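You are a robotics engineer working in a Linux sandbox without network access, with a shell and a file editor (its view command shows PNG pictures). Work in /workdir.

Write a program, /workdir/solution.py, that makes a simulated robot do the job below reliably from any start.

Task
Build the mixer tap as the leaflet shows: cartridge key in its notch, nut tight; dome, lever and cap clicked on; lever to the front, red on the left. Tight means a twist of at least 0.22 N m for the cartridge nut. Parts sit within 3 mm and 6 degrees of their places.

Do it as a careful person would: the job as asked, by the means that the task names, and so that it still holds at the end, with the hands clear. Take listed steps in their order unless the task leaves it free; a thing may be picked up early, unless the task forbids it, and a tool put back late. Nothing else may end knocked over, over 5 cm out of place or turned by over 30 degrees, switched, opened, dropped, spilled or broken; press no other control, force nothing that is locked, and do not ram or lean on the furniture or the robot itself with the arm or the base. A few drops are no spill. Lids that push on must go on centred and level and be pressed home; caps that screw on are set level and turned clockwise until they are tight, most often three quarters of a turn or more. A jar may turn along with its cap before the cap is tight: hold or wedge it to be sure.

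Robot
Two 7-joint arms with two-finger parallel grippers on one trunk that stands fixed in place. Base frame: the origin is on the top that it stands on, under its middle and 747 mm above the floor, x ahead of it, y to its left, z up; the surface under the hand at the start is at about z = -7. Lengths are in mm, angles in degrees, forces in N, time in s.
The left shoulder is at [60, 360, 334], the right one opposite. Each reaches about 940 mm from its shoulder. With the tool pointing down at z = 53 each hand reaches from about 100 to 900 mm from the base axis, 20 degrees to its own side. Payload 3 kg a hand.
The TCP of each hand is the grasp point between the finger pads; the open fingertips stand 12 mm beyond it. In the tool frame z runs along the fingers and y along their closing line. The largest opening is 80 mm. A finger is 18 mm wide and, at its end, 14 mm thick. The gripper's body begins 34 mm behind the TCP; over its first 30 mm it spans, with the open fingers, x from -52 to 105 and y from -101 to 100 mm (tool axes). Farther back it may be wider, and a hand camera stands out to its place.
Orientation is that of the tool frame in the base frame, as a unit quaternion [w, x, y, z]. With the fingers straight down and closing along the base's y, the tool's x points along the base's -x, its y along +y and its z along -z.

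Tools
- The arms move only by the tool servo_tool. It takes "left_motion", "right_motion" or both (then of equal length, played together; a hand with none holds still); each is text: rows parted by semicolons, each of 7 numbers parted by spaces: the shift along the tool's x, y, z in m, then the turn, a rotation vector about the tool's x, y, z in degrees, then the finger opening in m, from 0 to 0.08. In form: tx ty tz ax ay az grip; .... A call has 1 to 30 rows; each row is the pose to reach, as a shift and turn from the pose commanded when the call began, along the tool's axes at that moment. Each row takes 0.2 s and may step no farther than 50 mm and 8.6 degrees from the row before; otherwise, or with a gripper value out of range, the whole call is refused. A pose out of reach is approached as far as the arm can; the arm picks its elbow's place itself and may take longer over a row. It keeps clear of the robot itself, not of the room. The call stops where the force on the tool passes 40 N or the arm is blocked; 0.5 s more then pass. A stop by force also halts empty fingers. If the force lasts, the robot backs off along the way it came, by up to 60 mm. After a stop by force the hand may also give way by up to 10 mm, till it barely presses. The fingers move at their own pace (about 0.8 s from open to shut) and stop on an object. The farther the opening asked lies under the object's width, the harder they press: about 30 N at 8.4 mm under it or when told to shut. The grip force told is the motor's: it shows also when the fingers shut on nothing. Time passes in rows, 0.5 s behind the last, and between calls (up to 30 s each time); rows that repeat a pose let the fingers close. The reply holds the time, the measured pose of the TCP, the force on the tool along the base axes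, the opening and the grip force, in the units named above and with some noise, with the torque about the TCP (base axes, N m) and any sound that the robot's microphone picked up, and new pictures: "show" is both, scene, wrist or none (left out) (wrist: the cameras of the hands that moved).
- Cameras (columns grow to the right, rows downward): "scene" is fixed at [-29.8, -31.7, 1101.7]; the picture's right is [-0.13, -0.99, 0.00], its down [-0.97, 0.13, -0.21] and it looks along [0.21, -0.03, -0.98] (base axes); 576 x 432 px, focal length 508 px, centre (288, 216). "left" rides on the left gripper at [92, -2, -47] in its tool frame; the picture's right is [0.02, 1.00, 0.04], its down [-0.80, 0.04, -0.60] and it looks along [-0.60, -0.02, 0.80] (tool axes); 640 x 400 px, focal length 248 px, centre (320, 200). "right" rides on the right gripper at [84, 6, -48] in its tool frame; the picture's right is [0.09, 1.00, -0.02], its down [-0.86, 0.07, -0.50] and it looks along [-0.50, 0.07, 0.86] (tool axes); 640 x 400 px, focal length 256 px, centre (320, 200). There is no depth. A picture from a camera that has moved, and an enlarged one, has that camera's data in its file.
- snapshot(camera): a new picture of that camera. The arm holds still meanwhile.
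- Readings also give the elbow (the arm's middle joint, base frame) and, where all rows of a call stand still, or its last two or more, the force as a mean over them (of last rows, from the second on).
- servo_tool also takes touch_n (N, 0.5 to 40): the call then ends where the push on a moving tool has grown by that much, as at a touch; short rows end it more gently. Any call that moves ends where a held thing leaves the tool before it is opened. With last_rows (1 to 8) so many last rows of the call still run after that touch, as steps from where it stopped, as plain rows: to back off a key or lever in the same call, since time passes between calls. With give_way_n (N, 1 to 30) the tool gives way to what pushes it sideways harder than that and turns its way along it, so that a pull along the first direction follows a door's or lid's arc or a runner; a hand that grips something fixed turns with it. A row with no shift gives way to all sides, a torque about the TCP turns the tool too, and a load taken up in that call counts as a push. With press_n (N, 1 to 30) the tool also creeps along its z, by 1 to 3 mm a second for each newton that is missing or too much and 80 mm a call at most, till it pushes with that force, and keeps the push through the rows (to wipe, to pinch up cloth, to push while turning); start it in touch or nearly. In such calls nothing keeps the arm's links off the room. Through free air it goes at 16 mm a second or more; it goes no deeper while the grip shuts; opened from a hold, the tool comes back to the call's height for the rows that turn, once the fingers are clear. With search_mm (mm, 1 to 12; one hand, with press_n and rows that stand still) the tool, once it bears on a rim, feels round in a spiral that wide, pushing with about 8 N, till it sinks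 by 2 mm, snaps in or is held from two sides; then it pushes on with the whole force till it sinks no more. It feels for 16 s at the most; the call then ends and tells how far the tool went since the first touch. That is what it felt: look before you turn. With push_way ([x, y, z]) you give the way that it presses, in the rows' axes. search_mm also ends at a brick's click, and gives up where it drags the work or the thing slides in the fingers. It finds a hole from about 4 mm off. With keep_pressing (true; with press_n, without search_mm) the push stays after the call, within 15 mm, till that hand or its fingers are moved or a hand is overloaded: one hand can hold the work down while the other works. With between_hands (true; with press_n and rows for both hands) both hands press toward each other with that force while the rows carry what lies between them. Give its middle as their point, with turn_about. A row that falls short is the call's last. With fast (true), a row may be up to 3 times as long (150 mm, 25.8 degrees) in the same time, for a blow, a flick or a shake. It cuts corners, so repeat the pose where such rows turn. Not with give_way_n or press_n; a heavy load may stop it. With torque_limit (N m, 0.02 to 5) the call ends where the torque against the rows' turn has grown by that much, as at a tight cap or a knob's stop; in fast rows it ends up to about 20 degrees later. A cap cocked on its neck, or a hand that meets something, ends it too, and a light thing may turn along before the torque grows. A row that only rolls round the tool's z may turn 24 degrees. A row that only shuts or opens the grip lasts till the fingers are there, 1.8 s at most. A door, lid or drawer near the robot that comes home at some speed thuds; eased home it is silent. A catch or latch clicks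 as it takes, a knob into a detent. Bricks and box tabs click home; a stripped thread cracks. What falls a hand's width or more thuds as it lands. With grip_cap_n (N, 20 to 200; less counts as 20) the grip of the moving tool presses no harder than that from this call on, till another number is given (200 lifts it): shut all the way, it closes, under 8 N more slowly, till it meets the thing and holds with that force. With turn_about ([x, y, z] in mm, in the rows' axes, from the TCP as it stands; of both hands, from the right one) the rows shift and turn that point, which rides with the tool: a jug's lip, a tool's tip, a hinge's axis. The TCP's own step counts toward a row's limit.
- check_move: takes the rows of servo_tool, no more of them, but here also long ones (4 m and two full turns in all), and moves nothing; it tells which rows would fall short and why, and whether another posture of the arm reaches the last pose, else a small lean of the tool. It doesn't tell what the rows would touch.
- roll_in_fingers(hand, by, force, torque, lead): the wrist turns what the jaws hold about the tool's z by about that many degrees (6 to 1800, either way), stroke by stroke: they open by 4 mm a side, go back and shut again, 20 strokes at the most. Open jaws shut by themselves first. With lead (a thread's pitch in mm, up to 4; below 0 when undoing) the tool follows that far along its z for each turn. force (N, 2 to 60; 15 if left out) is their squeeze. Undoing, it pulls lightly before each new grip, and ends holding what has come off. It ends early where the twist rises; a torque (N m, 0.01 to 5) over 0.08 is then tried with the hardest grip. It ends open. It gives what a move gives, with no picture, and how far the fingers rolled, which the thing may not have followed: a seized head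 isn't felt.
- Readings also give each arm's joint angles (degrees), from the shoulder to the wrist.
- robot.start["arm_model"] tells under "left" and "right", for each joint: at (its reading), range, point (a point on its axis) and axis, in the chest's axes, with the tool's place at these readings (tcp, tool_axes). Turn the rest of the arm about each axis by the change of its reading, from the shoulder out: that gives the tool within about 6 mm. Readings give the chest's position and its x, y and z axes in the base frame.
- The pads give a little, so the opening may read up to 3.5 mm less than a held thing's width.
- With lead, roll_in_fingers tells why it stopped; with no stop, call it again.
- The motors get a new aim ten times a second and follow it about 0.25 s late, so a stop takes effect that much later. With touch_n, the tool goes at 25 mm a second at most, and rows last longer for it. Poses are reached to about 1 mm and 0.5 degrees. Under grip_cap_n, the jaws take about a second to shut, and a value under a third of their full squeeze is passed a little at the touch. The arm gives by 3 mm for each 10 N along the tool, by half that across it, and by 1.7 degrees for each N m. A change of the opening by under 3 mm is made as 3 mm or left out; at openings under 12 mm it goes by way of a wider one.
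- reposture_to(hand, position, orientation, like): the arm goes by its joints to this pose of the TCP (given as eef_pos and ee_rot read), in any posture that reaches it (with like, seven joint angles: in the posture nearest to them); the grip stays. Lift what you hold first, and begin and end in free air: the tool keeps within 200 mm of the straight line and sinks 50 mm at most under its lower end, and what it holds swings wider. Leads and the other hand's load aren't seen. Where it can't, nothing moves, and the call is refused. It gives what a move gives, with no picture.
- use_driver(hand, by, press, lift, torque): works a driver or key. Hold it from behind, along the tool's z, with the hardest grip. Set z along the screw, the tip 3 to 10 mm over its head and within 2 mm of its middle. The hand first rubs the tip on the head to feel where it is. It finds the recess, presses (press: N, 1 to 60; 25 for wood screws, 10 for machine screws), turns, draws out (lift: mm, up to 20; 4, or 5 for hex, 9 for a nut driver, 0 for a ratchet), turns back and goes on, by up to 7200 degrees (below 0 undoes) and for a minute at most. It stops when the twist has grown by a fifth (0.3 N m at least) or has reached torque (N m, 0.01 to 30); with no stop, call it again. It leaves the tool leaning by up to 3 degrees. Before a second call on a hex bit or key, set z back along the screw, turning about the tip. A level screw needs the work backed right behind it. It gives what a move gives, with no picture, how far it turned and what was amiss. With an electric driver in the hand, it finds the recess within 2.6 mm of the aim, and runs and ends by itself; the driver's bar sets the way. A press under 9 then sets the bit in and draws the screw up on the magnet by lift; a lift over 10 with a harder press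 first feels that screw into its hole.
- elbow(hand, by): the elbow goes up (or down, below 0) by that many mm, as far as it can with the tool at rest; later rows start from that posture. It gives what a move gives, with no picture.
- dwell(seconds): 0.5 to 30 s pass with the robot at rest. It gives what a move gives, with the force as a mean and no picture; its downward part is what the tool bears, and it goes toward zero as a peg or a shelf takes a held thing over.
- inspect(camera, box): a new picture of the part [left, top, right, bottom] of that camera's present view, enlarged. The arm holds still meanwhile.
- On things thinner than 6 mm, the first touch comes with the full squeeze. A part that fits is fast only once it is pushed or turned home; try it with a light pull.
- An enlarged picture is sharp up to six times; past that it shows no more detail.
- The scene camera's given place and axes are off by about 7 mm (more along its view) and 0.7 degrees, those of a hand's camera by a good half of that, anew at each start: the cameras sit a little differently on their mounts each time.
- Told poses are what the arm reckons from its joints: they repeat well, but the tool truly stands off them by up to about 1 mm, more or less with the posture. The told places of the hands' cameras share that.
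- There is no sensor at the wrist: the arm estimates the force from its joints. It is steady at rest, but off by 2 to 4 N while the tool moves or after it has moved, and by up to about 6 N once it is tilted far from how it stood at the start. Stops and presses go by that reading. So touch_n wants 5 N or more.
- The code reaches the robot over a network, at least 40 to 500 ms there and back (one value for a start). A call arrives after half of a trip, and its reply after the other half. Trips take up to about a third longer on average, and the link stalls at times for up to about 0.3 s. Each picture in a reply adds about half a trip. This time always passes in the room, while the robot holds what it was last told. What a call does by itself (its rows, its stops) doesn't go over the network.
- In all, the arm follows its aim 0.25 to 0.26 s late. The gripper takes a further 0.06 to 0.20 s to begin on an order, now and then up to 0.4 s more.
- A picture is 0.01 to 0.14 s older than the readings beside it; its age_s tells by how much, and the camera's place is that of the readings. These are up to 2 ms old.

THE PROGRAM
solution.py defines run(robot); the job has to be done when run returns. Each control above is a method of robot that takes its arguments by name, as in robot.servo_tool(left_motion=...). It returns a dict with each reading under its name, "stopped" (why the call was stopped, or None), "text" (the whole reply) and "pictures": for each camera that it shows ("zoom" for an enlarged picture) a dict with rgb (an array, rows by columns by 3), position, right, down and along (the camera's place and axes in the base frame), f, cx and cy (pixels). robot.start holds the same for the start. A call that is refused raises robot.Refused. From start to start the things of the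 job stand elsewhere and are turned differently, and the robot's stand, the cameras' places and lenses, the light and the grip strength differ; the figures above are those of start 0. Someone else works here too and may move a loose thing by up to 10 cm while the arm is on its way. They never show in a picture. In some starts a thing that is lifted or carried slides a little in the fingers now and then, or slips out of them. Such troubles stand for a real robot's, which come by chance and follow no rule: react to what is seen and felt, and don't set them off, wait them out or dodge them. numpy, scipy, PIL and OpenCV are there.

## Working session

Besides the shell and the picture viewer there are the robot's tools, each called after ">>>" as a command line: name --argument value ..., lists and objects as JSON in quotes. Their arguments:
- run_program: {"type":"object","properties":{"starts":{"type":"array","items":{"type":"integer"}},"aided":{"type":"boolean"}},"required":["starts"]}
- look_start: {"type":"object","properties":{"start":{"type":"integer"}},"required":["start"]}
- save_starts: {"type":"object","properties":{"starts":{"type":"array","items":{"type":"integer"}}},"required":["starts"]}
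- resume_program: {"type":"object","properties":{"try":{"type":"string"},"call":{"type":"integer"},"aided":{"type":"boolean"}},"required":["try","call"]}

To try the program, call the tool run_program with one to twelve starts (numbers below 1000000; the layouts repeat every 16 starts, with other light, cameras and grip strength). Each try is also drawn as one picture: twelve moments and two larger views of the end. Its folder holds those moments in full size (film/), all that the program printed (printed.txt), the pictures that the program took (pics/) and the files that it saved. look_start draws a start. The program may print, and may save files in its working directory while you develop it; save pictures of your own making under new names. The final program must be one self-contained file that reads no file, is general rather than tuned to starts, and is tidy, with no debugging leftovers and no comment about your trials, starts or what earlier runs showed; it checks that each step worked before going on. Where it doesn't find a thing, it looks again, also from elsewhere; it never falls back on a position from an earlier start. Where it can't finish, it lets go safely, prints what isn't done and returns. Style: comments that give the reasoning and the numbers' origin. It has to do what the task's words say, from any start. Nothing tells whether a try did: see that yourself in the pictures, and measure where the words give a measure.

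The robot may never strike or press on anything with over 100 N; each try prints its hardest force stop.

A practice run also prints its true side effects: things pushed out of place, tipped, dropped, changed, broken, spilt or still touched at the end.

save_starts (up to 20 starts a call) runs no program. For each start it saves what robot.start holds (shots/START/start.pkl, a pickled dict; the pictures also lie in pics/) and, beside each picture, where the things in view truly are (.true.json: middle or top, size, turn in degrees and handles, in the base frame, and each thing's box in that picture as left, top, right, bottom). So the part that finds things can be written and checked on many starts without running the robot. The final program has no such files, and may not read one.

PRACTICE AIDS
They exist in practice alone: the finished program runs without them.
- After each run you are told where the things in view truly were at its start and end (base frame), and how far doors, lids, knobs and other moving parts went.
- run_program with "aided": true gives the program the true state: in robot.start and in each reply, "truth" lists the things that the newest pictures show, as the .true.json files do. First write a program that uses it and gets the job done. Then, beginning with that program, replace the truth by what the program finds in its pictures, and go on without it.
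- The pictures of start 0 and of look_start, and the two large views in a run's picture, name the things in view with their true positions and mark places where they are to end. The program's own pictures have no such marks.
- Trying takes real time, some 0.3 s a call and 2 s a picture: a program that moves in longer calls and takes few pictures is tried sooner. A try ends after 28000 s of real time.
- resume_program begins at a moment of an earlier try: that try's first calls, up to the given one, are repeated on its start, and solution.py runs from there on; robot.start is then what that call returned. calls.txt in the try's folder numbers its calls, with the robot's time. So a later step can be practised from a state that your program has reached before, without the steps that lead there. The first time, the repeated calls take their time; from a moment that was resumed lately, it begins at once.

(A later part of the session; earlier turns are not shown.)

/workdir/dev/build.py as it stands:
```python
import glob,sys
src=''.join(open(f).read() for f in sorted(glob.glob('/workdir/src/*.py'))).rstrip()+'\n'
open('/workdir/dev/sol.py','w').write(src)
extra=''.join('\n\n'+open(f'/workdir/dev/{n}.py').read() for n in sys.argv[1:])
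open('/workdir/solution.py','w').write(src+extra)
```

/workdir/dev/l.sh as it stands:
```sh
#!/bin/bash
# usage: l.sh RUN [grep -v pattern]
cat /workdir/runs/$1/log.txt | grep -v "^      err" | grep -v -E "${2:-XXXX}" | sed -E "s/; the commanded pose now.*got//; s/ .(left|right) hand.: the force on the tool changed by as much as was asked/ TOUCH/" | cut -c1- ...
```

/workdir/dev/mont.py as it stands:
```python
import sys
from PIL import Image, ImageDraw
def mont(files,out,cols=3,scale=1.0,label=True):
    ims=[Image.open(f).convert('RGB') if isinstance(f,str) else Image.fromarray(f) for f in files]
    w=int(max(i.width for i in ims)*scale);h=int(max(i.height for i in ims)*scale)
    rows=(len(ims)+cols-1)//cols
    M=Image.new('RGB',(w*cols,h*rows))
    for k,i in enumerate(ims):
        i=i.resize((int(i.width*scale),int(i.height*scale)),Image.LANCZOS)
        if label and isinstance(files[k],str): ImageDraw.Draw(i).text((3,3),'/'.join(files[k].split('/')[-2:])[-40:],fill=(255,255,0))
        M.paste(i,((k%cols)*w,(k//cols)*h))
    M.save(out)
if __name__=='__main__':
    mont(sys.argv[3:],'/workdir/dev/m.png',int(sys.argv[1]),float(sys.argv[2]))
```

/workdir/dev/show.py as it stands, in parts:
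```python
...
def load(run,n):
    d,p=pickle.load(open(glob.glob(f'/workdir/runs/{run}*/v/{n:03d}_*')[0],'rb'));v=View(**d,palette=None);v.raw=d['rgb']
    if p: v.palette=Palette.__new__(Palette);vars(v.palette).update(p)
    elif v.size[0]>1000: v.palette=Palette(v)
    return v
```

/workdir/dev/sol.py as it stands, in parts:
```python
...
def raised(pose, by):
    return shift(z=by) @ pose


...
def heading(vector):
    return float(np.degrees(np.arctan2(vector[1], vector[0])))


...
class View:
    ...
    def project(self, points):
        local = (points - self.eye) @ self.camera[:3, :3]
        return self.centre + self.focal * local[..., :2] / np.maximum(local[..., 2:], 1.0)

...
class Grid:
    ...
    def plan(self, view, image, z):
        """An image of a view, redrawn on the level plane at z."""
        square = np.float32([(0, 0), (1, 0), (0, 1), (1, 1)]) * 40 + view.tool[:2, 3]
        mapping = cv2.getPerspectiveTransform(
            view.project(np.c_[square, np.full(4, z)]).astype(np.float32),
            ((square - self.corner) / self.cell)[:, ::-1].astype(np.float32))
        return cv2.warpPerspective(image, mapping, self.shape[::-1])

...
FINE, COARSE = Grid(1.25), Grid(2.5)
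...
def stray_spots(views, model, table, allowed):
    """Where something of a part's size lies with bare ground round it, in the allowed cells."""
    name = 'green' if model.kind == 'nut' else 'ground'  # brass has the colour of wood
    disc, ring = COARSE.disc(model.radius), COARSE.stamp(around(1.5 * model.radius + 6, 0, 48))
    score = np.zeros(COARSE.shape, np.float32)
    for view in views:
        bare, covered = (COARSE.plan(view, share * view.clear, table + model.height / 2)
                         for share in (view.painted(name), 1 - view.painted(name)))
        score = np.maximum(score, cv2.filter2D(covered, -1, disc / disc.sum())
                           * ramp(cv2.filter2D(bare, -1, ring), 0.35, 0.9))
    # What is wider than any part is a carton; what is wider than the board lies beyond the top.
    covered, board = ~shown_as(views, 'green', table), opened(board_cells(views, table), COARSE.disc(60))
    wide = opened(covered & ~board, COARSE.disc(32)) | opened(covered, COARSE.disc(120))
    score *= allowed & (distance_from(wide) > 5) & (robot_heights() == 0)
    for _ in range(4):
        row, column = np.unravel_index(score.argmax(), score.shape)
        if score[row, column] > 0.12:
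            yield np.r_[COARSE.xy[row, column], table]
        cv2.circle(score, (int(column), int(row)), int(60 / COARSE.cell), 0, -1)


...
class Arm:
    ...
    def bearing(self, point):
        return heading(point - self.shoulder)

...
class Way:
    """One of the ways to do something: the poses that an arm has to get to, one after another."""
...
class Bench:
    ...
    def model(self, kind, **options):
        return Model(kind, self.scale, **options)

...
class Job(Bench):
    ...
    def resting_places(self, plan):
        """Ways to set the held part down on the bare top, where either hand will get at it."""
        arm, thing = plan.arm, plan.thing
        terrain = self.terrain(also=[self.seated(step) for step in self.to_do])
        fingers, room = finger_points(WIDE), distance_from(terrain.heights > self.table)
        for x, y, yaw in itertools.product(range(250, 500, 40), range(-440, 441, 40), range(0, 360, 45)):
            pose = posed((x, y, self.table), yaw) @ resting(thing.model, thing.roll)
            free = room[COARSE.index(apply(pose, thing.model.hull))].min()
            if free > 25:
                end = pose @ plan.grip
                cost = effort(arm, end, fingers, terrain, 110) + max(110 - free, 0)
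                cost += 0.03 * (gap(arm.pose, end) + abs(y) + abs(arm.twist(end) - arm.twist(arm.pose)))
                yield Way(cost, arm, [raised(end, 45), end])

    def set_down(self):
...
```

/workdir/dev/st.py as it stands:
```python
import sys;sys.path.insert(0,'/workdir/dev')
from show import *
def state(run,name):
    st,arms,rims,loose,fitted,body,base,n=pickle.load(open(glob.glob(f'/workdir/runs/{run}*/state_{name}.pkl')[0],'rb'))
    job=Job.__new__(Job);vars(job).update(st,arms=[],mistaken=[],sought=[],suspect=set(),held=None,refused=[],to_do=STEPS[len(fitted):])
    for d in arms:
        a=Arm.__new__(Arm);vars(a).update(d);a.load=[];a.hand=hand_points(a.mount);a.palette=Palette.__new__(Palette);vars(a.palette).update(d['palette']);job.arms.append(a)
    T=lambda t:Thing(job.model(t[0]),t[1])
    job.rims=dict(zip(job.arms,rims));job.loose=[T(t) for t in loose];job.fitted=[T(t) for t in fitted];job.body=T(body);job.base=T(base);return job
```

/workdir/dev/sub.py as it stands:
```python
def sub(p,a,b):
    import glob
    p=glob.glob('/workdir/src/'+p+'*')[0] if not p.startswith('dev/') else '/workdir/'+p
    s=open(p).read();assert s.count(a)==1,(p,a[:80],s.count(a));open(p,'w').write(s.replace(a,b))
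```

```bash
cd /workdir && for s in 21 25; do n=$(grep -n "^OVER .* -60 " runs/057_start$s/log.txt | tail -1 | cut -d: -f1); sed -n "$((n-8)),$((n+22))p" runs/057_start$s/log.txt | grep -v "  err\|check_move" | cut -c1-230; echo; done
```

```text
 #672 s r 12  [375.6,-139.5,330.4] w79.5 F[4,0,0] T[-0.39,-0.18,0.78] q[24,-22,-20,164,91,80,-54] head pan, tilt: [-5.2, 62.0]
   view 54 measure
 #674 s r 4  [380.7,-129.3,353.6] w79.5 F[4,0,-1] T[-0.24,0.11,0.58] q[24,-25,-15,156,74,76,-62] head pan, tilt: [-5.2, 62.0]
 #675 s r 16 {'touch_n': 8} [381.3,-51.6,338.9] w79.5 F[4,0,0] T[-0.35,-0.06,0.76] q[30,-19,-8,153,87,68,-65] head pan, tilt: [-5.2, 62.0]
   view 55 measure
OVER right -60 rel [0.0 0.0 -8.7|y-135.0 l10.0] giver [1.3 -0.3 -27.9|y-0.7 l10.7] [0.71, 0.84]
 #677 s r 3  [381.3,-51.8,338.9] w59.7 F[4,0,0] T[-0.35,-0.06,0.76] q[30,-19,-8,153,87,68,-65] head pan, tilt: [-5.2, 62.0]
 #678 s r 5 {'touch_n': 8} [380.5,-31.6,335.2] w59.7 F[4,0,2] T[-0.47,-0.09,0.9] q[32,-17,-6,152,90,66,-66] head pan, tilt: [-5.2, 62.0]
 #679 s r 14 {'touch_n': 8} [380.9,8.3,328.1] w59.7 F[3,0,1] T[-0.29,-0.01,0.55] q[34,-12,-3,149,95,63,-67] head pan, tilt: [-5.2, 62.0]
 #680 s r 3  [381.8,8.0,328.4] w51.0 F[4,1,1] T[-0.31,0.25,0.54] q[34,-12,-3,148,95,63,-67] head pan, tilt: [-5.2, 62.0]
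 #681 s l 3  [380.8,25.9,325.5] w60.0 F[0,4,3] T[0.6,-0.27,0.16] q[19,1,0,151,104,99,-43] head pan, tilt: [-5.2, 62.0]
 #682 s l 7  [394.1,92.1,308.2] w60.0 F[0,3,4] T[0.55,-0.36,0.03] q[13,3,-6,151,93,104,-45] head pan, tilt: [-5.2, 62.0]
 #683 s r 20  [377.2,-181.5,363.6] w51.0 F[4,3,-2] T[-0.17,0.04,0.68] q[18,-29,-19,157,66,81,-61] head pan, tilt: [-5.2, 62.0]
 #684 s r 10  [372.8,-259.5,330.6] w51.0 F[1,1,-1] T[-0.18,0.22,0.14] q[-6,-43,22,155,16,67,6] head pan, tilt: [-5.2, 62.0]
 #685 s l 11  [381.3,4.6,355.8] w60.0 F[0,1,0] T[-0.19,0.03,-0.12] q[14,-15,26,130,27,65,47] head pan, tilt: [-5.2, 62.0]
 #687 s r 7  [388.9,-204.0,331.7] w51.0 F[0,-1,0] T[-0.11,-0.18,0.13] q[-3,-36,26,150,17,64,5] head pan, tilt: [-5.2, 62.0]
 #688 s r 9  [394.7,-118.3,333.4] w51.0 F[1,-1,-2] T[0.12,-0.11,0.08] q[10,-36,26,155,24,42,-14] head pan, tilt: [-5.2, 62.0]

 #540 s l 12  [394.6,138.5,330.2] w79.6 F[0,-2,-1] T[0.0,0.49,-0.65] q[18,-13,-15,156,85,90,-54] 
   view 45 measure
 #542 s l 2  [395.6,130.5,348.4] w79.6 F[0,-1,-3] T[-0.1,0.55,-0.69] q[18,-14,-13,149,73,89,-53] 
 #543 s l 16 {'touch_n': 8} [386.0,52.2,337.4] w79.6 F[1,0,0] T[0.37,0.61,-0.52] q[24,-12,-6,149,84,81,-54] 
   view 46 measure
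OVER left -60 rel [0.0 0.0 -8.3|y45.0 l10.0] giver [-0.5 0.4 -27.3|y-179.1 l9.8] [0.71, 0.86]
 #545 s l 3  [386.0,52.1,337.3] w58.5 F[1,0,0] T[0.36,0.62,-0.51] q[24,-12,-6,149,84,81,-54] 
 #546 s l 5 {'touch_n': 8} [383.7,32.0,334.4] w58.5 F[0,-2,-1] T[0.26,0.39,-0.48] q[26,-10,-4,148,86,80,-54] 
 #547 s l 14 {'touch_n': 8} [380.0,-7.4,328.4] w58.5 F[1,-1,-1] T[-0.02,0.58,-0.48] q[28,-7,-1,145,91,76,-54] 
 #548 s l 3  [380.0,-7.6,328.8] w50.2 F[0,-1,0] T[-0.03,0.53,-0.39] q[28,-7,-1,146,91,76,-54] 
 #549 s r 3  [378.0,-26.2,325.4] w59.2 F[1,2,-3] T[0.3,0.25,0.13] q[101,-44,-72,155,98,38,-120] 
 #550 s r 7  [377.7,-95.5,325.3] w59.2 F[2,1,-3] T[0.11,0.36,0.3] q[84,-50,-68,162,82,41,-109] 
 #551 s l 20  [400.2,182.0,356.4] w50.2 F[1,-3,-3] T[0.09,0.31,-0.68] q[14,-14,-17,148,67,95,-53] 
 #552 s l 10  [408.3,258.4,330.5] w50.2 F[-1,-2,-1] T[0.25,-0.12,-0.21] q[-2,-35,17,151,10,63,1] 
 #553 s r 11  [378.5,-4.9,356.2] w59.2 F[-1,0,0] T[-0.21,-0.18,0.08] q[46,-13,2,130,1,63,-6] 
 #555 s l 7  [415.5,192.9,331.5] w50.2 F[0,0,-1] T[0.06,0.15,0.0] q[2,-29,21,146,12,62,0] 
 #556 s l 8  [408.2,111.1,331.3] w50.2 F[1,2,-5] T[0.41,0.11,0.08] q[16,-31,19,154,27,39,-22] 
```

```bash
cd /workdir && cat src/2_shapes.py; sed -n '/^class Model/,/^class Pads/p' src/3_vision.py | head -150
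```

```text
# --------------------------------------------------------------------------------------------
# The parts' shapes
# --------------------------------------------------------------------------------------------

def around(radius, z, count=16, start=0.0, end=360.0):
    """Points on a level arc."""
    angles = np.radians(start + (np.arange(count) + 0.5) * (end - start) / count)
    return np.c_[radius * np.cos(angles), radius * np.sin(angles), np.full(count, float(z))]


def between(a, b, count=8):
    return np.linspace(np.array(a, float), np.array(b, float), count)


def mirrored(*lines):
    """Lines together with their images across the plane y = 0."""
    return [(np.multiply(a, (1, s, 1)), np.multiply(b, (1, s, 1)))
            for a, b in lines for s in (1, -1)]


@dataclass
class Shape:
    """What shows of a part. Its origin is the middle of its main top face, z is its axis and x
    points to its one-sided feature (notch, tube, key, handle, red half).

    The sizes were triangulated from close pictures. All parts of a kit share one scale, which
    is measured on the tap's body.
    """
    height: float                                  # from its foot up to the origin
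    circles: list                                  # edges: (radius, z[, x]), the two plainest first
    solids: list                                   # (inner radius, outer radius, bottom, top)
    colours: list                                  # (name, points), the same all round
    lines: list = field(default_factory=list)      # straight edges: (end, end)
    rods: list = field(default_factory=list)       # cylinders seen in outline: (end, end, radius)
    marks: list = field(default_factory=list)      # (name, points) that tell where x points
    limb: list = field(default_factory=list)       # balls (middle, radius) round what sticks out
    rests: dict = field(default_factory=dict)      # by the rolls about x at which it can lie: x's dip
    fallen: dict = field(default_factory=dict)     # more edges, which show once it has fallen over


SHAPES = {
    'base': Shape(
        height=31.0,
        circles=[],
        solids=[(0, 21.0, 0.0, 65.0)],
        colours=[('white', around(36.0, 0.0))],
        lines=mirrored(((49.2, 5, -1), (49.2, 65, -1)), ((-49.2, 5, -1), (-49.2, 65, -1)),
                       ((-40, 73.8, -1), (40, 73.8, -1))),
        marks=[('white', np.r_[between((-38, 64, 0), (38, 64, 0)), between((-38, -64, 0), (38, -64, 0))])]),
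    'body': Shape(
        height=96.3,
        circles=[(20.7, -1.0), (17.7, -1.1), (20.0, 0.0), (18.8, 0.0)],
        solids=[(17.7, 20.7, -60.0, -0.5)],
        colours=[('reddish', around(12.0, 0.0)), ('reddish', around(19.3, 0.0)),
                 ('white', around(36.0, -65.0))],
        lines=mirrored(((17.4, 3.5, -1.5), (17.4, 3.5, -11.0)),
                       ((18.3, 3.5, 0.0), (19.9, 3.5, 0.0))),
        rods=[((0, 0, -3), (0, 0, -55), 20.7)]),
    'ring': Shape(
        height=6.2,
        circles=[(25.7, 0.0), (21.15, -1.1), (25.7, -6.2), (21.15, -5.1)],
        solids=[(21.15, 25.7, -6.2, 0.0)],
        colours=[('white', around(23.7, 0.0)), ('lit', around(8.0, 0.0)),
                 ('ground', around(32.0, -6.0))]),
    'spout': Shape(
        height=35.5,
        circles=[(25.65, 0.0), (21.2, -1.2), (22.05, 0.0), (21.15, -34.3)],
        solids=[(21.15, 25.65, -35.5, 0.0)],
        colours=[('other', around(23.8, 0.0)), ('ground', around(32.0, 0.0)),
                 ('ground', around(15.0, 0.0))],
        rods=[((38, 0, -16.9), (92, 0, 5.8), 8.8)],
        marks=[('grey', between((40, 0, -14), (72, 0, -1))), ('grey', between((78, 0, 2), (110, 0, 10))),
               ('ground', np.r_[between((45, 15, -14), (110, 15, 8)),
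                                between((45, -15, -14), (110, -15, 8))])],
        limb=[((35, 0, -18), 11), ((50, 0, -12), 11), ((65, 0, -6), 11), ((80, 0, 1), 11),
              ((95, 0, 10), 11), ((110, 0, 12), 11), ((121, 0, 5), 12), ((121, 0, -1), 12)],
        rests={0: 13, 90: 6, -90: 6, 180: -10},
        fallen=dict(circles=[(25.65, -35.5), (22.05, -35.5), (11.5, -12.0, 120.5)],
                    rods=[((120.5, 0, 1), (120.5, 0, -11), 9.3)])),
    'cartridge': Shape(
        height=33.8,
        circles=[(17.3, 0.0), (11.4, 12.8), (17.45, -21.3), (17.45, -26.7), (17.2, -33.3)],
        solids=[(0, 17.3, -33.8, 0.0), (0, 11.4, 0.0, 12.8), (0, 6.0, 12.8, 30.0)],
        colours=[('blue', around(14.6, 0.0)), ('white', around(9.0, 12.8))],
        lines=mirrored(((15.9, 2.6, 0), (20.3, 2.6, 0)), ((20.7, 0.2, 0), (20.7, 2.2, 0)),
                       ((15.5, 0.2, 0), (15.5, 2.2, 0))),
        rods=[((0, 0, -2), (0, 0, -31), 17.3)],
        marks=[('warm', around(1.3, 0.0, 6) + (18.1, 0, 0))],
        rests={0: 0, 90: 0},
        fallen=dict(rods=[((0, 0, 1), (0, 0, 12), 11.4), ((0, 0, 14), (0, 0, 29), 5.3)])),
    'nut': Shape(
        height=17.7,
        circles=[(23.3, 0.0), (12.15, -1.2), (12.95, 0.0), (12.15, -3.0), (23.3, -17.7)],
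        solids=[(12.15, 23.3, -3.0, 0.0), (21.0, 23.3, -17.7, -2.0)],
        colours=[('reddish', around(15.0, 0.0)), ('reddish', around(21.0, 0.0)),
                 ('ground', around(31.0, -17.0))],
        rests={0: 0, 180: 0},
        fallen=dict(circles=[(21.2, -17.7)])),
    'stop': Shape(
        height=7.8,
        circles=[(16.3, 0.0), (11.8, -0.9), (12.6, 0.0), (16.3, -7.8), (11.8, -6.8)],
        solids=[(11.8, 16.3, -7.8, 0.0)],
        colours=[('red', around(14.3, 0.0))]),
    'dome': Shape(
        height=27.3,
        circles=[(17.1, 0.0), (17.1, -10.0), (26.6, -27.3)],
        solids=[(17.1, 21.5, -10.0, 0.0), (21.0, 25.0, -10.0, -4.0), (23.6, 26.6, -27.3, -8.0)],
        colours=[('grey', around(19.5, 0.0)), ('ground', around(34.0, -27.0))],
        rods=[((0, 0, -11), (0, 0, -26), 26.6)],
        rests={0: 0, 180: 0},
        fallen=dict(circles=[(23.8, -27.3)])),
    'lever': Shape(
        height=27.1,
        circles=[(19.2, 0.0), (9.2, -0.8), (10.2, 0.0), (22.7, -4.0)],
        solids=[(9.2, 19.2, -8.0, 0.0), (7.3, 22.7, -27.1, -4.0)],
        colours=[('grey', around(14.5, 0.0)), ('ground', around(31.0, -27.0, 12, 50, 310))],
        lines=mirrored(((28, 11.35, -3.1), (82, 8.5, 3.5)), ((87.9, 0.5, 3.5), (87.9, 5, 3.5))),
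        marks=[('grey', between((30, 4, -2), (82, 4, 4))),
               ('grey', between((30, -4, -2), (82, -4, 4)))],
        limb=[((32, 0, -4), 12), ((48, 0, -2), 11.5), ((64, 0, 0), 11), ((79, 0, 1), 10.5)],
        rests={0: 0, 90: 9, -90: 9, 180: -3},
        fallen=dict(circles=[(22.7, -27.1), (7.3, -27.1)],
                    lines=mirrored(((28, 10.3, -9.7), (82, 7.5, -0.5))))),
    'cap': Shape(
        height=13.0,
        circles=[(7.6, 0.0), (8.6, -0.3), (8.8, -12.2)],
        solids=[(0, 8.8, -13.0, 0.0)],
        colours=[('other', around(4.5, 0.0)), ('ground', around(15.0, -13.0))],
        lines=mirrored(((0, 0.4, 0), (0, 6.8, 0))),
        rods=[((0, 0, -1.5), (0, 0, -11.5), 8.8)],
        marks=[('reddish', around(4.5, 0.0, 12, -85, 85)), ('bluish', around(4.5, 0.0, 12, 95, 265))],
        rests={0: 0, 90: 0, 180: 0}),
}

# A finger pad's plainest edges in the tool frame, with y counted from its gripping face: its
# two seams with the light finger, its upper rear edge, and the outline of its rounded tip.
PAD_EDGES = [((8.75, 9.42, -4.0), (8.75, 9.42, 8.5)), ((-7.5, 8.03, -5.5), (7.5, 8.03, -5.5)),
             ((-8.75, 0.8, -5.13), (-8.75, 7.4, -5.13)), ((7.7, 1.5, 10.96), (7.7, 8.6, 10.96))]
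TIP = 12.0  # the fingertips beyond the TCP


class Model:
    """A shape at the kit's scale. `screens` are what may hide it."""

    def __init__(self, kind, scale, screens=(), round_only=False, fallen=False):
        shape = SHAPES[kind]
        if fallen:
            shape = replace(shape, **{name: getattr(shape, name) + more
                                      for name, more in shape.fallen.items()})
        self.kind, self.shape, self.scale = kind, shape, scale
        self.screens, self.round_only = screens, round_only
        self.height = scale * self.shape.height
        self.radius = scale * max(solid[1] for solid in self.shape.solids)
        self.reach = max([self.radius] + [scale * (ball[0] + r) for ball, r in self.shape.limb])

    def world(self, pose, points):
        return apply(pose, self.scale * np.asarray(points, float))

    def rims(self):
        """Points round its core, in its own frame."""
        return self.scale * np.vstack([around(outer, z) for _, outer, *ends in self.shape.solids
                                       for z in ends])

    def hull(self):
        """Points round its core, and then round its limb."""
        ball = np.r_[around(1, 0, 4), np.eye(3), -np.eye(3)]
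        return np.vstack([self.rims] + [self.scale * (middle + radius * ball)
                                        for middle, radius in self.shape.limb])

    def crest(self, pose):
        """Points on what faces up. Everywhere else chrome mirrors the green of the top."""
        up = pose[2, :3]
        points = [middle + (radius - 2) * up * (0, 1, 0) for middle, radius in self.shape.limb]
        for inner, outer, bottom, top in self.shape.solids:
            if abs(up[2]) > 0.7:
                points.append(around((inner + outer) / 2, top if up[2] > 0 else bottom))
            else:
                points += [around(outer, z, 5, heading(up) - 50, heading(up) + 50)
                           for z in (bottom + 2, top - 2)]
        return self.world(pose, np.vstack(points))

    def halo(self, pose, view):
        """Points just outside of its outline."""
        ring = around(np.hypot(self.radius, self.height / 2) + 4, 0)
        points = [apply(placed(view.camera, apply(pose, (0, 0, -self.height / 2))), ring)]
        aside = unit(np.cross(pose[:3, 0], view.eye - pose[:3, 3]))
        return np.vstack(points + [self.world(pose, middle) + side * (radius + 6) * aside
                                   for middle, radius in self.shape.limb for side in (1, -1)])

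    def hides(self, pose, eye, points):
        local, eye = (apply(inverse(pose), p) / self.scale for p in (points, eye))
        steps = np.r_[0:12:1.0, 12:70:2.0]
        way = local[:, None] + unit(eye - local)[:, None] * steps[:, None]
        radius, z = np.hypot(way[..., 0], way[..., 1]), way[..., 2]
        hidden = np.zeros(len(points), bool)
        for inner, outer, bottom, top in self.shape.solids:
            hidden |= np.any((radius > inner + 0.4 * (inner > 0)) & (radius < outer - 0.2)
                             & (z > bottom + 0.1) & (z < top - 0.5), axis=1)
        return hidden

    def visible(self, view, pose, points):
        seen = view.shows(points) & ~self.hides(pose, view.eye, points)
        for screen in self.screens:
            seen &= ~screen.hides(view.eye, points)
        return seen

    def straight_edges(self, view, pose):
        """Points and tangents, in the shape's frame, of its lines and of its rods' outlines."""
        eye = apply(inverse(pose), view.eye) / self.scale
        lines = [] if self.round_only else list(self.shape.lines)
        for a, b, radius in self.shape.rods:
            if not (self.round_only and a[0]):
                aside = radius * unit(np.cross(np.subtract(b, a), eye - a))
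                lines += [(a + aside, b + aside), (a - aside, b - aside)]
        return along_lines(lines, 1.5)

    def edges(self, view, pose):
        """Points and tangents of the edges that this view shows."""
        points, tangents = ([part] for part in self.straight_edges(view, pose))
        for radius, z, *x in self.shape.circles:
            points.append(apply(shift(*x), around(radius, z, 60)))
            tangents.append(around(1.0, 0.0, 60, 90, 450))
        points = self.world(pose, np.vstack(points))
        seen = self.visible(view, pose, points)
        return points[seen], np.vstack(tangents)[seen] @ pose[:3, :3].T

    def colour_fit(self, view, pose, patches):
        """How well the patches that show have their colours; None if none shows."""
        rates = []
        for name, points in patches:
            points = self.world(pose, points)
            seen = self.visible(view, pose, points)
            if seen.any():
                rates.append(view.colour(name, points[seen]).mean())
        return float(np.prod(0.2 + 0.8 * np.array(rates))) if rates else None


class Pads:
```

```bash
cd /workdir && for s in 21 25; do n=$(grep -n "^OVER .* -60 " runs/057_start$s/log.txt | tail -1 | cut -d: -f1); sed -n "$((n+18)),$((n+34))p" runs/057_start$s/log.txt | grep -v "  err" | cut -c1-250; echo; done; cat dev/x7.py | tail -16 | head -8
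```

```text
 #686 check_move r 21   every row is in reach
 #687 s r 7  [388.9,-204.0,331.7] w51.0 F[0,-1,0] T[-0.11,-0.18,0.13] q[-3,-36,26,150,17,64,5] head pan, tilt: [-5.2, 62.0]
 #688 s r 9  [394.7,-118.3,333.4] w51.0 F[1,-1,-2] T[0.12,-0.11,0.08] q[10,-36,26,155,24,42,-14] head pan, tilt: [-5.2, 62.0]
 #689 s r 14  [387.5,-58.9,428.2] w49.9 F[2,0,0] T[-0.22,-0.05,0.36] q[47,-39,-7,155,58,29,-72] head pan, tilt: [-5.2, 62.0] | stops so far: 1, the hardest at 45 N | stopped in row 12 (right hand): the force on the tool passed its limit at 45 N (the 
TROUBLE the right hand was held up (stopped in row 12 (right hand): the force on the tool passed its limit at 45 N (the readings are from after the stop) (hand on the other arm))
 #690 s r 3  [387.6,-58.9,427.3] w49.9 F[2,0,0] T[-0.26,0.01,0.4] q[47,-38,-7,155,58,29,-72] head pan, tilt: [-5.2, 62.0] | stops so far: 1, the hardest at 45 N
 #691 check_move l 18   every row is in reach
 #692 s l 9  [381.9,192.5,365.3] w60.0 F[0,1,0] T[-0.16,0.12,-0.11] q[6,-37,11,149,27,69,37] head pan, tilt: [-5.2, 62.0] | stops so far: 1, the hardest at 45 N
 #693 s l 9  [380.8,442.2,380.3] w60.0 F[-1,0,0] T[0.01,-0.16,0.06] q[-12,-38,-6,146,4,76,28] head pan, tilt: [-5.2, 62.0] | stops so far: 1, the hardest at 45 N
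 #694 s l 8  [380.1,630.5,391.1] w60.0 F[-1,0,-1] T[-0.06,-0.16,0.03] q[-22,-24,-18,133,-4,73,21] head pan, tilt: [-5.2, 62.0] | stops so far: 1, the hardest at 45 N

 #554 check_move l 19   every row is in reach
 #555 s l 7  [415.5,192.9,331.5] w50.2 F[0,0,-1] T[0.06,0.15,0.0] q[2,-29,21,146,12,62,0] 
 #556 s l 8  [408.2,111.1,331.3] w50.2 F[1,2,-5] T[0.41,0.11,0.08] q[16,-31,19,154,27,39,-22] 
 #557 s l 12  [402.9,86.4,355.1] w33.7 F[0,-1,0] T[0.29,0.05,-0.06] q[36,-33,0,157,53,28,-56] heard: thud | stops so far: 1, the hardest at 43 N | stopped in row 7 (right hand): the force on the tool passed its limit at 43 N (the readings are from af
TROUBLE the left hand was held up (stopped in row 7 (right hand): the force on the tool passed its limit at 43 N (the readings are from after the stop) (hand on the other arm))
 #558 s l 3  [403.1,86.8,353.6] w0.0 F[0,-1,-1] T[0.37,0.07,-0.08] q[36,-32,0,158,53,28,-56] stops so far: 1, the hardest at 43 N
 #559 s l 3  [403.2,87.1,353.5] w59.2 F[1,-1,0] T[0.32,0.05,-0.06] q[36,-32,1,158,53,28,-56] stops so far: 1, the hardest at 43 N
 #560 s l 5  [402.8,86.7,387.6] w59.2 F[-1,-1,-2] T[0.22,0.07,-0.25] q[33,-36,2,155,48,33,-50] stops so far: 1, the hardest at 43 N
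 #561 check_move l 17   every row is in reach
 #562 s l 8  [418.8,240.3,390.7] w59.2 F[0,-2,1] T[0.23,0.09,-0.05] q[10,-49,4,161,30,42,-30] stops so far: 1, the hardest at 43 N

        if job.held.arm is giver: job.held=p
    job.set_down()
def run(robot):
    job=Job(robot);job.prepare();dump(job,'p');odd=int(abs(robot.start['left_eef_pos'][0])*10)%2;print('odd',odd)
    for f,k in ([(sideways,7),(topple,8),(topple,3),(invert,1)] if odd else [(sideways,7),(topple,8),(sideways,1),(invert,7)]):
        try: job.find(STEPS[k]);f(job,STEPS[k]);t=job.loose[-1];log('MADE',f.__name__,k,t.roll,t.core[:3,3].round())
        except job.troubles as e: job.free_hands();job.stale=True;continue
        def one(st):
```

```bash
cd /workdir && n=$(grep -n "something lies" runs/057_start21/log.txt | head -1 | cut -d: -f1); sed -n "$((n-30)),$((n+3))p" runs/057_start21/log.txt | grep -v "  err\|check_move" | sed 's/head pan.*\]//' | cut -c1-200; grep -n "OVER\|SETDOWN cart\|PLAN" runs/057_start17/log.txt | cut -c1-150 | tail -12; grep -n "force on the tool passed" runs/057_start28/log.txt | cut -c1-60,120-330 | head
```

```text
   view 37 approach
LYING cartridge [37] [ 346. -338.] 0:0.15 90:0.77
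LOCATE cartridge v37 [359.1 -327.8 11.7|y125.9 l87.9] -> [358.4 -327.8 10.9|y125.4 l90.0] 0 True
PLAN left 63 [340.7 -340.3 11.0|y-144.6 l0.8] rel [-0.0 0.2 -21.7|y90.0 l90.0] ASIDE
 #454 s l 3  [341.6,-341.0,71.1] w42.9 F[-1,1,1] T[-0.24,-0.14,-0.05] q[58,59,16,67,-19,58,-67] 
 #455 s l 5 {'touch_n': 8} [340.7,-340.5,46.9] w42.9 F[0,2,0] T[-0.33,0.04,-0.05] q[56,60,17,70,-19,52,-68] 
 #456 s l 12 {'touch_n': 8} [341.2,-340.3,10.9] w42.9 F[-1,0,1] T[0.14,-0.13,-0.02] q[57,64,16,67,-20,50,-68] 
 #457 s l 3  [341.1,-340.2,10.7] w32.8 F[-1,0,1] T[0.14,-0.12,-0.07] q[57,64,16,67,-20,50,-68] 
 #458 s l 5  [340.8,-339.8,30.4] w32.8 F[0,0,0] T[-0.05,0.03,-0.23] q[57,62,17,69,-19,51,-67] 
 #461 s l 10  [405.3,-320.4,96.0] w32.8 F[0,0,1] T[-0.24,-0.15,-0.11] q[48,59,24,67,-24,59,-106] 
 #462 s l 1  [405.3,-320.8,90.7] w32.8 F[-1,1,1] T[-0.21,0.0,0.0] q[48,59,24,67,-24,59,-107] 
 #463 s l 8 {'touch_n': 10} [405.5,-320.5,56.0] w32.8 F[0,1,2] T[-0.11,-0.22,0.01] q[48,63,23,65,-24,56,-106] 
   view 38 check_hold
HOLD cartridge v38 [-0.3  0.1  0.8] [ 0.  -0.2 -0.2] 0.7 w 32.8
 #465 s l 1 {'touch_n': 10} [405.4,-320.5,51.3] w32.8 F[0,1,1] T[-0.04,0.05,0.03] q[49,63,23,65,-25,56,-106] 
 #466 s l 19 {'touch_n': 8} [406.5,-321.0,28.5] w32.8 F[0,0,0] T[-0.15,0.01,-0.08] q[49,66,22,64,-25,54,-106]  | stopped in row 13 (left hand): the force on the tool changed by as much as was asked; t
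TROUBLE something lies where the cartridge was to go
 #467 s l 3  [405.2,-320.1,28.7] w32.8 F[1,0,0] T[-0.02,0.01,0.02] q[49,66,22,63,-25,55,-106] 
481:PLAN left 25 [418.9 374.0 12.4|y39.4 l20.2] rel [-0.0 6.5 -16.1|y90.0 l70.0] ASIDE
526:OVER right -45 rel [0.0 0.0 4.9|y59.9 l0.0] giver [0.5 8.5 -17.6|y88.8 l71.2] [0.69, 0.71]
593:PLAN right 0 [490.5 240.4 15.1|y57.4 l0.1] rel [0.0 0.0 4.9|y-11.2 l0.0] 
640:PLAN right 60 [476.7 -407.9 45.3|y-62.6 l50.3] rel [0.0 0.0 14.7|y-133.1 l50.0] ASIDE
735:PLAN left 64 [431.3 387.3 14.2|y47.1 l0.0] rel [-0.0 0.6 -20.9|y90.0 l90.0] ASIDE
765:SETDOWN cartridge [398.8 349.0 13.3|y-45.1 l89.9]
781:PLAN left 25 [413.2 363.7 16.4|y45.0 l19.8] rel [-0.0 2.3 -20.9|y90.0 l70.0] ASIDE
826:OVER right -71 rel [0.0 0.0 13.4|y-60.8 l0.0] giver [0.9 2.8 -21.2|y88.9 l70.5] [0.55, 0.63]
880:SETDOWN cartridge [410.1 319.9 30.0|y135.1 l0.2]
898:PLAN right 7 [410.3 321.1 43.5|y-167.6 l0.1] rel [0.0 0.0 13.4|y-166.9 l0.0] 
927:SETDOWN cartridge [410.3 320.3 30.2|y-0.1 l0.2]
1000:PLAN left 64 [252.1 -122.5 14.6|y-45.6 l6.0] rel [76.0 -0.6 2.8|y90.0 l90.0] ASIDE
347: #204 s l 9  [347.5,29.5,356.0] w14.2 F[3,0,1] T[-0.03,0ardest at 61 N | stopped in row 6 (right hand): the force on the tool passed its limit at 61 N (the readings are from after the stop) (hand on the other arm); the commanded pose is now the measured one
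350: #206 s l 9  [357.7,37.9,362.3] w14.2 F[2,0,1] T[-0.13,0ardest at 61 N | stopped in row 5 (right hand): the force on the tool passed its limit at 61 N (the readings are from after the stop) (hand on the other arm); the commanded pose is now the measured one
353: #208 s l 8  [364.3,46.2,368.5] w14.2 F[2,-2,1] T[0.07,0ardest at 61 N | stopped in row 5 (right hand): the force on the tool passed its limit at 48 N (the readings are from after the stop) (hand on the other arm); the commanded pose is now the measured one
366: #215 s r 11  [379.0,6.9,318.2] w52.0 F[-2,-10,2] T[-0.4he hardest at 61 N | stopped in row 9 (left hand): the force on the tool passed its limit at 59 N (the readings are from after the stop) (hand on the other arm); the commanded pose is now the measured one
368:TROUBLE the right hand was held up (stopped in row 9 (lehe readings are from after the stop) (hand on the other arm))
370: #217 s r 12  [376.8,7.5,345.4] w52.0 F[-6,-9,-3] T[-0.2he hardest at 61 N | stopped in row 3 (left hand): the force on the tool passed its limit at 61 N (the readings are from after the stop) (hand on the other arm); the commanded pose is now the measured one
372:TROUBLE the right hand was held up (stopped in row 3 (lehe readings are from after the stop) (hand on the other arm))
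374: #219 s r 13  [375.6,6.6,374.3] w52.0 F[-3,-10,-3] T[-0. the hardest at 63 N | stopped in row 3 (right hand): the force on the tool passed its limit at 63 N (the readings are from after the stop) (hand on the other arm); the commanded pose is now the measured one
376:TROUBLE the right hand was held up (stopped in row 3 (rithe readings are from after the stop) (hand on the other arm))
```

```bash
cd /workdir && sed -n "300,349p" runs/057_start28/log.txt | grep -v "  err\|check_move\|FIND" | sed 's/head pan.*\]//; s/ T\[[^]]*\]//' | cut -c1-170
```

```text
PLAN right 113 [159.9 -51.8 13.8|y-172.0 l9.6] rel [0.0 0.0 -7.6|y-165.8 l10.0] ASIDE
 #180 s r 3  [160.0,-52.4,73.8] w51.8 F[0,-1,0] q[31,4,32,165,-62,12,-64] 
 #181 s r 7 {'touch_n': 8} [159.9,-51.6,39.8] w51.8 F[0,0,0] q[31,15,30,159,-85,15,-45] 
 #182 s r 9 {'touch_n': 8} [159.4,-51.8,13.2] w51.8 F[0,-1,1] q[32,22,27,156,-95,17,-36] 
 #183 s r 3  [159.4,-51.9,13.2] w42.0 F[0,-1,1] q[32,22,27,156,-95,17,-36] 
 #184 s r 5  [159.6,-51.9,33.1] w42.0 F[0,0,0] q[31,17,29,158,-86,15,-44] 
 #186 s r 11  [242.2,-88.3,131.9] w42.0 F[0,0,-1] q[31,-13,30,168,1,25,-74] 
 #187 s r 9  [329.1,-166.3,243.6] w42.0 F[0,0,-1] q[16,-32,22,162,12,52,-36] 
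 #188 s r 8  [380.2,-259.3,330.1] w42.0 F[0,0,0] q[-3,-41,19,154,14,66,5] 
 #189 s r 1  [380.2,-259.2,329.7] w42.0 F[0,0,0] q[-3,-41,19,155,14,65,5] 
 #190 s r 16  [380.9,-130.8,329.7] w42.0 F[-3,-8,4] q[25,-15,-20,157,82,87,-66] 
 #192 s l 9  [365.2,628.9,397.0] w14.2 F[1,0,-1] q[-26,-22,-12,130,-8,80,-18] 
 #193 s l 9  [420.3,399.5,390.4] w14.2 F[0,0,1] q[-4,-27,5,136,-13,84,-47] 
 #194 s l 8  [420.0,170.9,386.3] w14.2 F[0,0,1] q[15,-23,22,135,-21,76,-68] 
 #195 s l 8  [282.9,-6.1,381.3] w14.2 F[3,-1,2] q[35,-32,33,145,-27,55,-90] 
 #196 reposture_to l 1 {'hand': 'left', 'position': [283.5471281840146, -6.0201602872096025, 381.29620237955595], 'orientation': [-0.029754021693577038, 0.936083632323297
 #197 s l 1  [283.9,-6.0,381.1] w14.2 F[1,-2,1] q[59,-27,12,144,-39,61,-81] 
 #198 s r 28 {'touch_n': 8} [380.1,9.5,329.9] w42.0 F[-3,-9,3] q[36,-8,-8,150,103,76,-67] 
OVER left 0 rel [58.3 -4.8 -0.7|y90.0 l83.6] giver [-0.5 -0.2 -8.3|y-165.8 l9.8] [0.79]
 #199 s l 3  [283.9,-6.1,381.1] w14.2 F[1,-2,1] q[59,-27,12,144,-39,61,-81] 
 #200 s l 5 {'touch_n': 8} [295.9,-3.7,365.2] w14.2 F[2,-2,0] q[58,-25,11,145,-41,58,-80] 
 #201 s l 14 {'touch_n': 8} [312.2,-1.6,347.3] w14.2 F[2,-2,1] q[56,-23,10,146,-44,55,-79] stopped in row 11 (left hand): the force on the tool changed by as much as was 
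TROUBLE the fingers met something on their way to the lever
 #202 s r 3  [381.4,8.6,327.7] w42.0 F[-3,-7,3] q[36,-8,-8,150,103,76,-68] 
 #204 s l 9  [347.5,29.5,356.0] w14.2 F[3,0,1] q[53,-23,9,144,-42,60,-77] stops so far: 1, the hardest at 61 N | stopped in row 6 (right hand): the force on the tool pass
```

```bash
cd /workdir && W=150 dev/l.sh 057_start21 "^ #|LOWER|HOLD|^TAP" | sed -n '/MADE sideways/,/MADE topple/p' | grep -v "FIND \(ring\|stop\|nut\|dome\|cartr\)" | head -40; cat dev/vs.py
```

```text
MADE sideways 7 -90 [ 490. -320.   15.]
STATE o7 call 231
   view 21 overviews
   view 22 overviews
LYING lever [21] [ 540. -252.] 0:0.16 90:0.26 -90:0.18 180:0.24
LYING lever [21, 22] [ 500. -340.] 0:0.08 0:0.11 90:0.13 90:0.15 -90:0.03 -90:0.06 180:0.07 180:0.08
LYING lever [21] [350. 448.] 0:0.11 90:0.22 -90:0.10 180:0.12
LYING lever [21] [615. 500.] 0:0.05 90:0.02 -90:0.01 180:0.05
LYING lever [21, 22] [511. 192.] 0:0.11 0:0.12 90:0.10 90:0.07 -90:0.09 -90:0.10 180:0.07 180:0.08
  FIND cap [483.9 -130.3 7.0|y-115.9 l0.0] 
  FIND lever [511.2 191.6 28.9|y-93.2 l0.0] 
TROUBLE no hand gets at the lever
   view 23 overviews
   view 24 overviews
LYING lever [23] [ 530. -250.] 0:0.21 90:0.24 -90:0.22 180:0.26
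LYING lever [23] [602. 492.] 0:0.06 90:0.11 -90:0.11 180:0.09
LYING lever [23, 24] [ 495. -340.] 0:0.10 0:0.09 90:0.13 90:0.13 -90:0.04 -90:0.11 180:0.08 180:0.11
LYING lever [23] [345. 445.] 0:0.07 90:0.20 -90:0.16 180:0.12
LYING lever [24] [ 261. -741.] 0:0.08 90:0.12 -90:0.10 180:0.03
  FIND cap [483.1 -130.0 7.0|y-122.0 l0.0] 
  FIND spout [449.0 437.0 37.5|y-170.2 l2.4] 
  FIND lever [261.4 -740.9 38.9|y178.2 l0.0] 
   view 25 approach
LYING lever [25] [ 261. -741.] 0:0.02 90:0.06 -90:0.05 180:0.01
LOCATE lever v25 [261.4 -740.9 38.9|y178.2 l0.0] -> [261.4 -740.9 38.9|y178.2 l0.0] 0.2 LOST
TROUBLE the lever is not where it was seen
   view 26 overviews
   view 27 overviews
LYING lever [26] [ 540. -258.] 0:0.18 90:0.21 -90:0.19 180:0.27
LYING lever [27] [ 135. -800.] 0:0.10 90:0.06 -90:0.05 180:0.05
LYING lever [26] [738. 325.] 0:0.07 90:0.04 -90:0.04 180:0.05
LYING lever [26] [342. 440.] 0:0.08 90:0.23 -90:0.18 180:0.12
  FIND cap [484.1 -129.7 7.0|y-95.2 l0.0] 
  FIND spout [452.4 439.9 34.3|y-171.7 l9.0] 
   view 28 overviews
   view 29 overviews
LYING lever [28] [ 540. -252.] 0:0.17 90:0.25 -90:0.17 180:0.25
LYING lever [28, 29] [ 500. -340.] 0:0.09 0:0.10 90:0.12 90:0.16 -90:0.03 -90:0.07 180:0.08 180:0.09
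LYING lever [28] [350. 448.] 0:0.09 90:0.21 -90:0.13 180:0.14
LYING lever [28] [615. 500.] 0:0.05 90:0.04 -90:0.04 180:0.08
# usage: vs.py scale run:n ...
import sys;sys.path.insert(0,'/workdir/dev')
import glob,pickle,cv2
from mont import mont
sc=float(sys.argv[1]);ims=[]
for a in sys.argv[2:]:
    run,n=a.split(':');f=glob.glob(f'/workdir/runs/{run.replace("_","_start")}/v/{int(n):03d}_*')[0];im=pickle.load(open(f,'rb'))[0]['rgb'].copy()
    if im.shape[1]>640: im=cv2.resize(im,(640,400),interpolation=cv2.INTER_AREA)
    cv2.putText(im,a+f.split('/')[-1][3:-4],(3,22),0,.8,(255,255,0),2);ims.append(im)
mont(ims,'/workdir/dev/m.png',min(len(ims),int(1300/(640*sc))),sc)
```

```bash
cd /workdir && cat dev/show.py | head -30; cat > /tmp/t.py <<'EOF'
from st import *
run='057_start21';job=state(run,'o7')
ims=[]
for n in (21,22):
    v=load(run,n);raw=pickle.load(open(glob.glob(f'/workdir/runs/{run}/v/{n:03d}_*')[0],'rb'))[0]['rgb']
    u=v.project(np.array([[480,-330,10.]]))[0].astype(int)
    c=raw[max(u[1]-100,0):u[1]+100,max(u[0]-160,0):u[0]+160];ims.append(cv2.resize(c,(640,400),interpolation=cv2.INTER_CUBIC))
mont(ims,'/workdir/dev/m.png',2,1)
EOF
dev/py /tmp/t.py
```

```text
import sys,os;sys.path.insert(0,"/workdir/dev")
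from sol import *;from data import *;from mont import mont
np.set_printoptions(suppress=True,precision=2,linewidth=200)
def crop(v,point,radius,fits=(),size=300,text=''):
    c=v.project(np.array(point,float));h=radius/v.pixel_size(np.array(point,float));k=size/2/h
    A=np.array([[k,0,size/2-k*c[0]],[0,k,size/2-k*c[1]]]);im=np.clip(cv2.warpAffine(getattr(v,'raw',v.image),A,(size,size),flags=cv2.INTER_CUBIC),0,255).astype(np.uint8)
    for (m,p),col in zip(fits,[(255,0,255),(0,255,255),(255,255,0)]):
        for u in v.project(m.edges(v,p)[0]): cv2.circle(im,tuple(np.round((A@np.r_[u,1])*4).astype(int).tolist()),3,col,-1,cv2.LINE_AA,2)
    cv2.putText(im,text,(3,14),0,.45,(255,255,0));return im
def load(run,n):
    d,p=pickle.load(open(glob.glob(f'/workdir/runs/{run}*/v/{n:03d}_*')[0],'rb'));v=View(**d,palette=None);v.raw=d['rgb']
    if p: v.palette=Palette.__new__(Palette);vars(v.palette).update(p)
    elif v.size[0]>1000: v.palette=Palette(v)
    return v
```

View /workdir/dev/m.png

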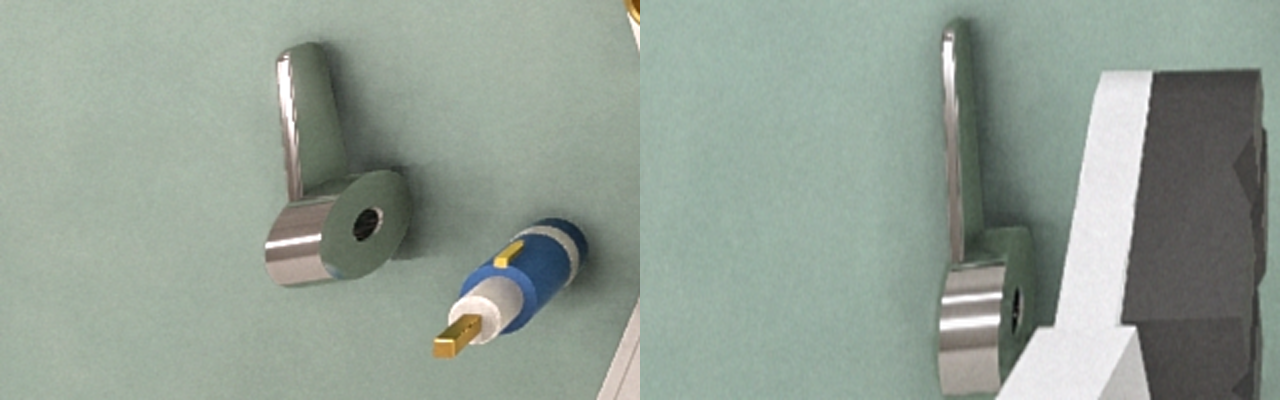

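```bash
cd /workdir && cat dev/t_seek.py
```

```text
from st import *
import sol,time,re
from multiprocessing import Pool
_l=sol.lying;L=[]
def ly(views,kind,scale,spot):
    r=_l(views,kind,scale,spot);L.append('(%d,%d) %d:%.2f'%(*spot[:2],r[1].roll,r[0]));return r
sol.lying=ly
def one(c):
    cv2.setNumThreads(1);run,k,n,kind,true=c;L.clear()
    job=state(run,k);V=[load(run,i) for i in(n,n+1)]
    for v in V: v.palette=Palette(v)
    job.survey(V,[s.kind for s in job.to_do],kind)
    return '%s %s %s %s | %s'%(run,kind,true,[(t.core[:2,3].round().tolist(),t.roll) for t in job.loose if t.kind==kind],' '.join(L))
C=[('043_start160',7,45,'lever',180),('043_start171',7,59,'lever',180),('041_start144',1,28,'spout',180),('044_start20','o',22,'spout',90),('044_start23','o',22,'spout',90),('044_start23','o',22,'nut',180),('044_start20','o',22,'cap',0),('054_start25','o',24,'cap',180),('054_start25','o',48,'spout',180),('054_start25','o',42,'dome',180)]
for f in sorted(glob.glob('/workdir/runs/055*/log.txt')):
    for m in re.finditer(r'MADE \w+ (\d) (.*)\nSTATE (o\d)[\s\S]*?view (\d+) overviews',open(f).read()): C.append((f.split('/')[-2],m[3],int(m[4]),STEPS[int(m[1])].kind,m[2]))
if __name__=='__main__':
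    for r in Pool(2).imap(one,C): print(r)
```

```bash
cd /workdir && cat > /tmp/e.py <<'EOF'
from sub import sub
sub('4',"""    score = np.zeros(COARSE.shape, np.float32)
    for view in views:
        bare, covered = (COARSE.plan(view, share * view.clear, table + model.height / 2)
""","""    level = table + model.height * (1.2 if model.shape.limb else 0.5)  # chrome shows by its crest
    score = np.zeros(COARSE.shape, np.float32)
    for view in views:
        bare, covered = (COARSE.plan(view, share * view.clear, level)
""")
sub('7',"""                yield Way(cost, arm, [raised(end, 45), end])
""","""                if abs(thing.roll) == 90:  # to pass it on, the hand will have to point outward
                    cost -= 30 * np.cos(np.radians(heading((pose - end)[:3, 3]) - arm.bearing(end[:3, 3])))
                yield Way(cost, arm, [raised(end, 45), end])
""")
EOF
dev/py /tmp/e.py && python3 dev/build.py rec x7 x8 guard && sed -i "s#runs/055\*/log.txt#runs/05[57]*/log.txt#; s#' '.join(L))#' '.join(sorted(L,key=lambda s:s[-4:])[:-3:-1]))#; s#    job.survey(V#    job.suspect.add(kind);job.survey(V#" dev/t_seek.py && time dev/py dev/t_seek.py
```

```text
043_start160 lever 180 [([402.0, -467.0], 180)] | (402,-467) 180:0.74 (545,-672) 90:0.41
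043_start171 lever 180 [([220.0, -28.0], 180)] | (220,-28) 180:0.69 (220,-30) 180:0.69
041_start144 spout 180 [([187.0, -71.0], 180)] | (182,-74) 180:0.72 (37,-47) 90:0.16
044_start20 spout 90 [] | (240,-240) -90:0.09 (155,-230) 90:0.06
044_start23 spout 90 [([178.0, -141.0], -90)] | (182,-145) -90:0.44 (348,366) 90:0.31
044_start23 nut 180 [([255.0, -198.0], 180)] | (255,-197) 180:0.75 (255,-199) 180:0.72
044_start20 cap 0 [([402.0, -132.0], 0)] | (402,-132) 0:0.78 (401,-132) 0:0.77
054_start25 cap 180 [([450.0, -360.0], 180)] | (450,-359) 180:0.75 (452,-365) 180:0.75
054_start25 spout 180 [([371.0, -320.0], 180)] | (377,-321) 180:0.61 (77,-590) -90:0.39
054_start25 dome 180 [([491.0, 439.0], 180)] | (480,427) 180:0.36 (497,447) 180:0.36
055_start17 lever -90 [411. 400.  19.] [([408.0, 399.0], -90)] | (412,395) -90:0.42 (235,-120) 90:0.24
055_start17 cap 90 [463. 280.   8.] [([460.0, 280.0], 90)] | (462,285) 90:0.60 (255,-345) 90:0.40
055_start17 cartridge 90 [342. 391.  10.] [([342.0, 391.0], 90)] | (347,392) 90:0.60 (-75,275) 90:0.13
055_start17 spout 180 [250.   0.  18.] [([250.0, -2.0], 180)] | (256,0) 180:0.64 (35,-47) 180:0.12
055_start21 lever -90 [ 490. -403.   18.] [([490.0, -400.0], -90)] | (485,-397) -90:0.37 (245,100) 180:0.36
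055_start21 cartridge 90 [ 487. -251.    6.] [([489.0, -249.0], 90)] | (487,-252) 90:0.46 (420,225) 0:0.17
055_start21 spout 180 [370. 400.  15.] [([369.0, 401.0], 180)] | (369,401) 180:0.62 (255,-345) 0:0.11
055_start22 cap 90 [ 321. -392.    8.] [([325.0, -395.0], 90)] | (302,-297) 90:0.68 (329,-406) 90:0.66
055_start22 lever 180 [ 331. -200.   13.] [([332.0, -198.0], 180)] | (334,-198) 180:0.53 (330,-200) 180:0.52
057_start17 cap 90 [419. 367.   8.] [([412.0, 368.0], 90)] | (413,368) 90:0.75 (412,370) 90:0.75
057_start17 cartridge 90 [430. 382.  16.] [([429.0, 384.0], 90)] | (427,382) 90:0.53 (265,-147) 0:0.21
057_start21 lever -90 [ 490. -320.   15.] [([489.0, -311.0], -90)] | (487,-320) -90:0.48 (512,-220) 90:0.25
057_start21 cartridge 90 [ 345. -337.    6.] [([346.0, -338.0], 90)] | (345,-337) 90:0.48 (345,442) 90:0.11
057_start25 cap 90 [ 486. -308.    7.] [([484.0, -316.0], 90)] | (484,-316) 90:0.82 (485,-320) 90:0.82
057_start25 cartridge 90 [ 437. -131.   19.] [([436.0, -134.0], 90)] | (432,-135) 90:0.47 (567,-467) 0:0.26
real	4m33.899s
user	8m57.974s
sys	0m3.465s
```

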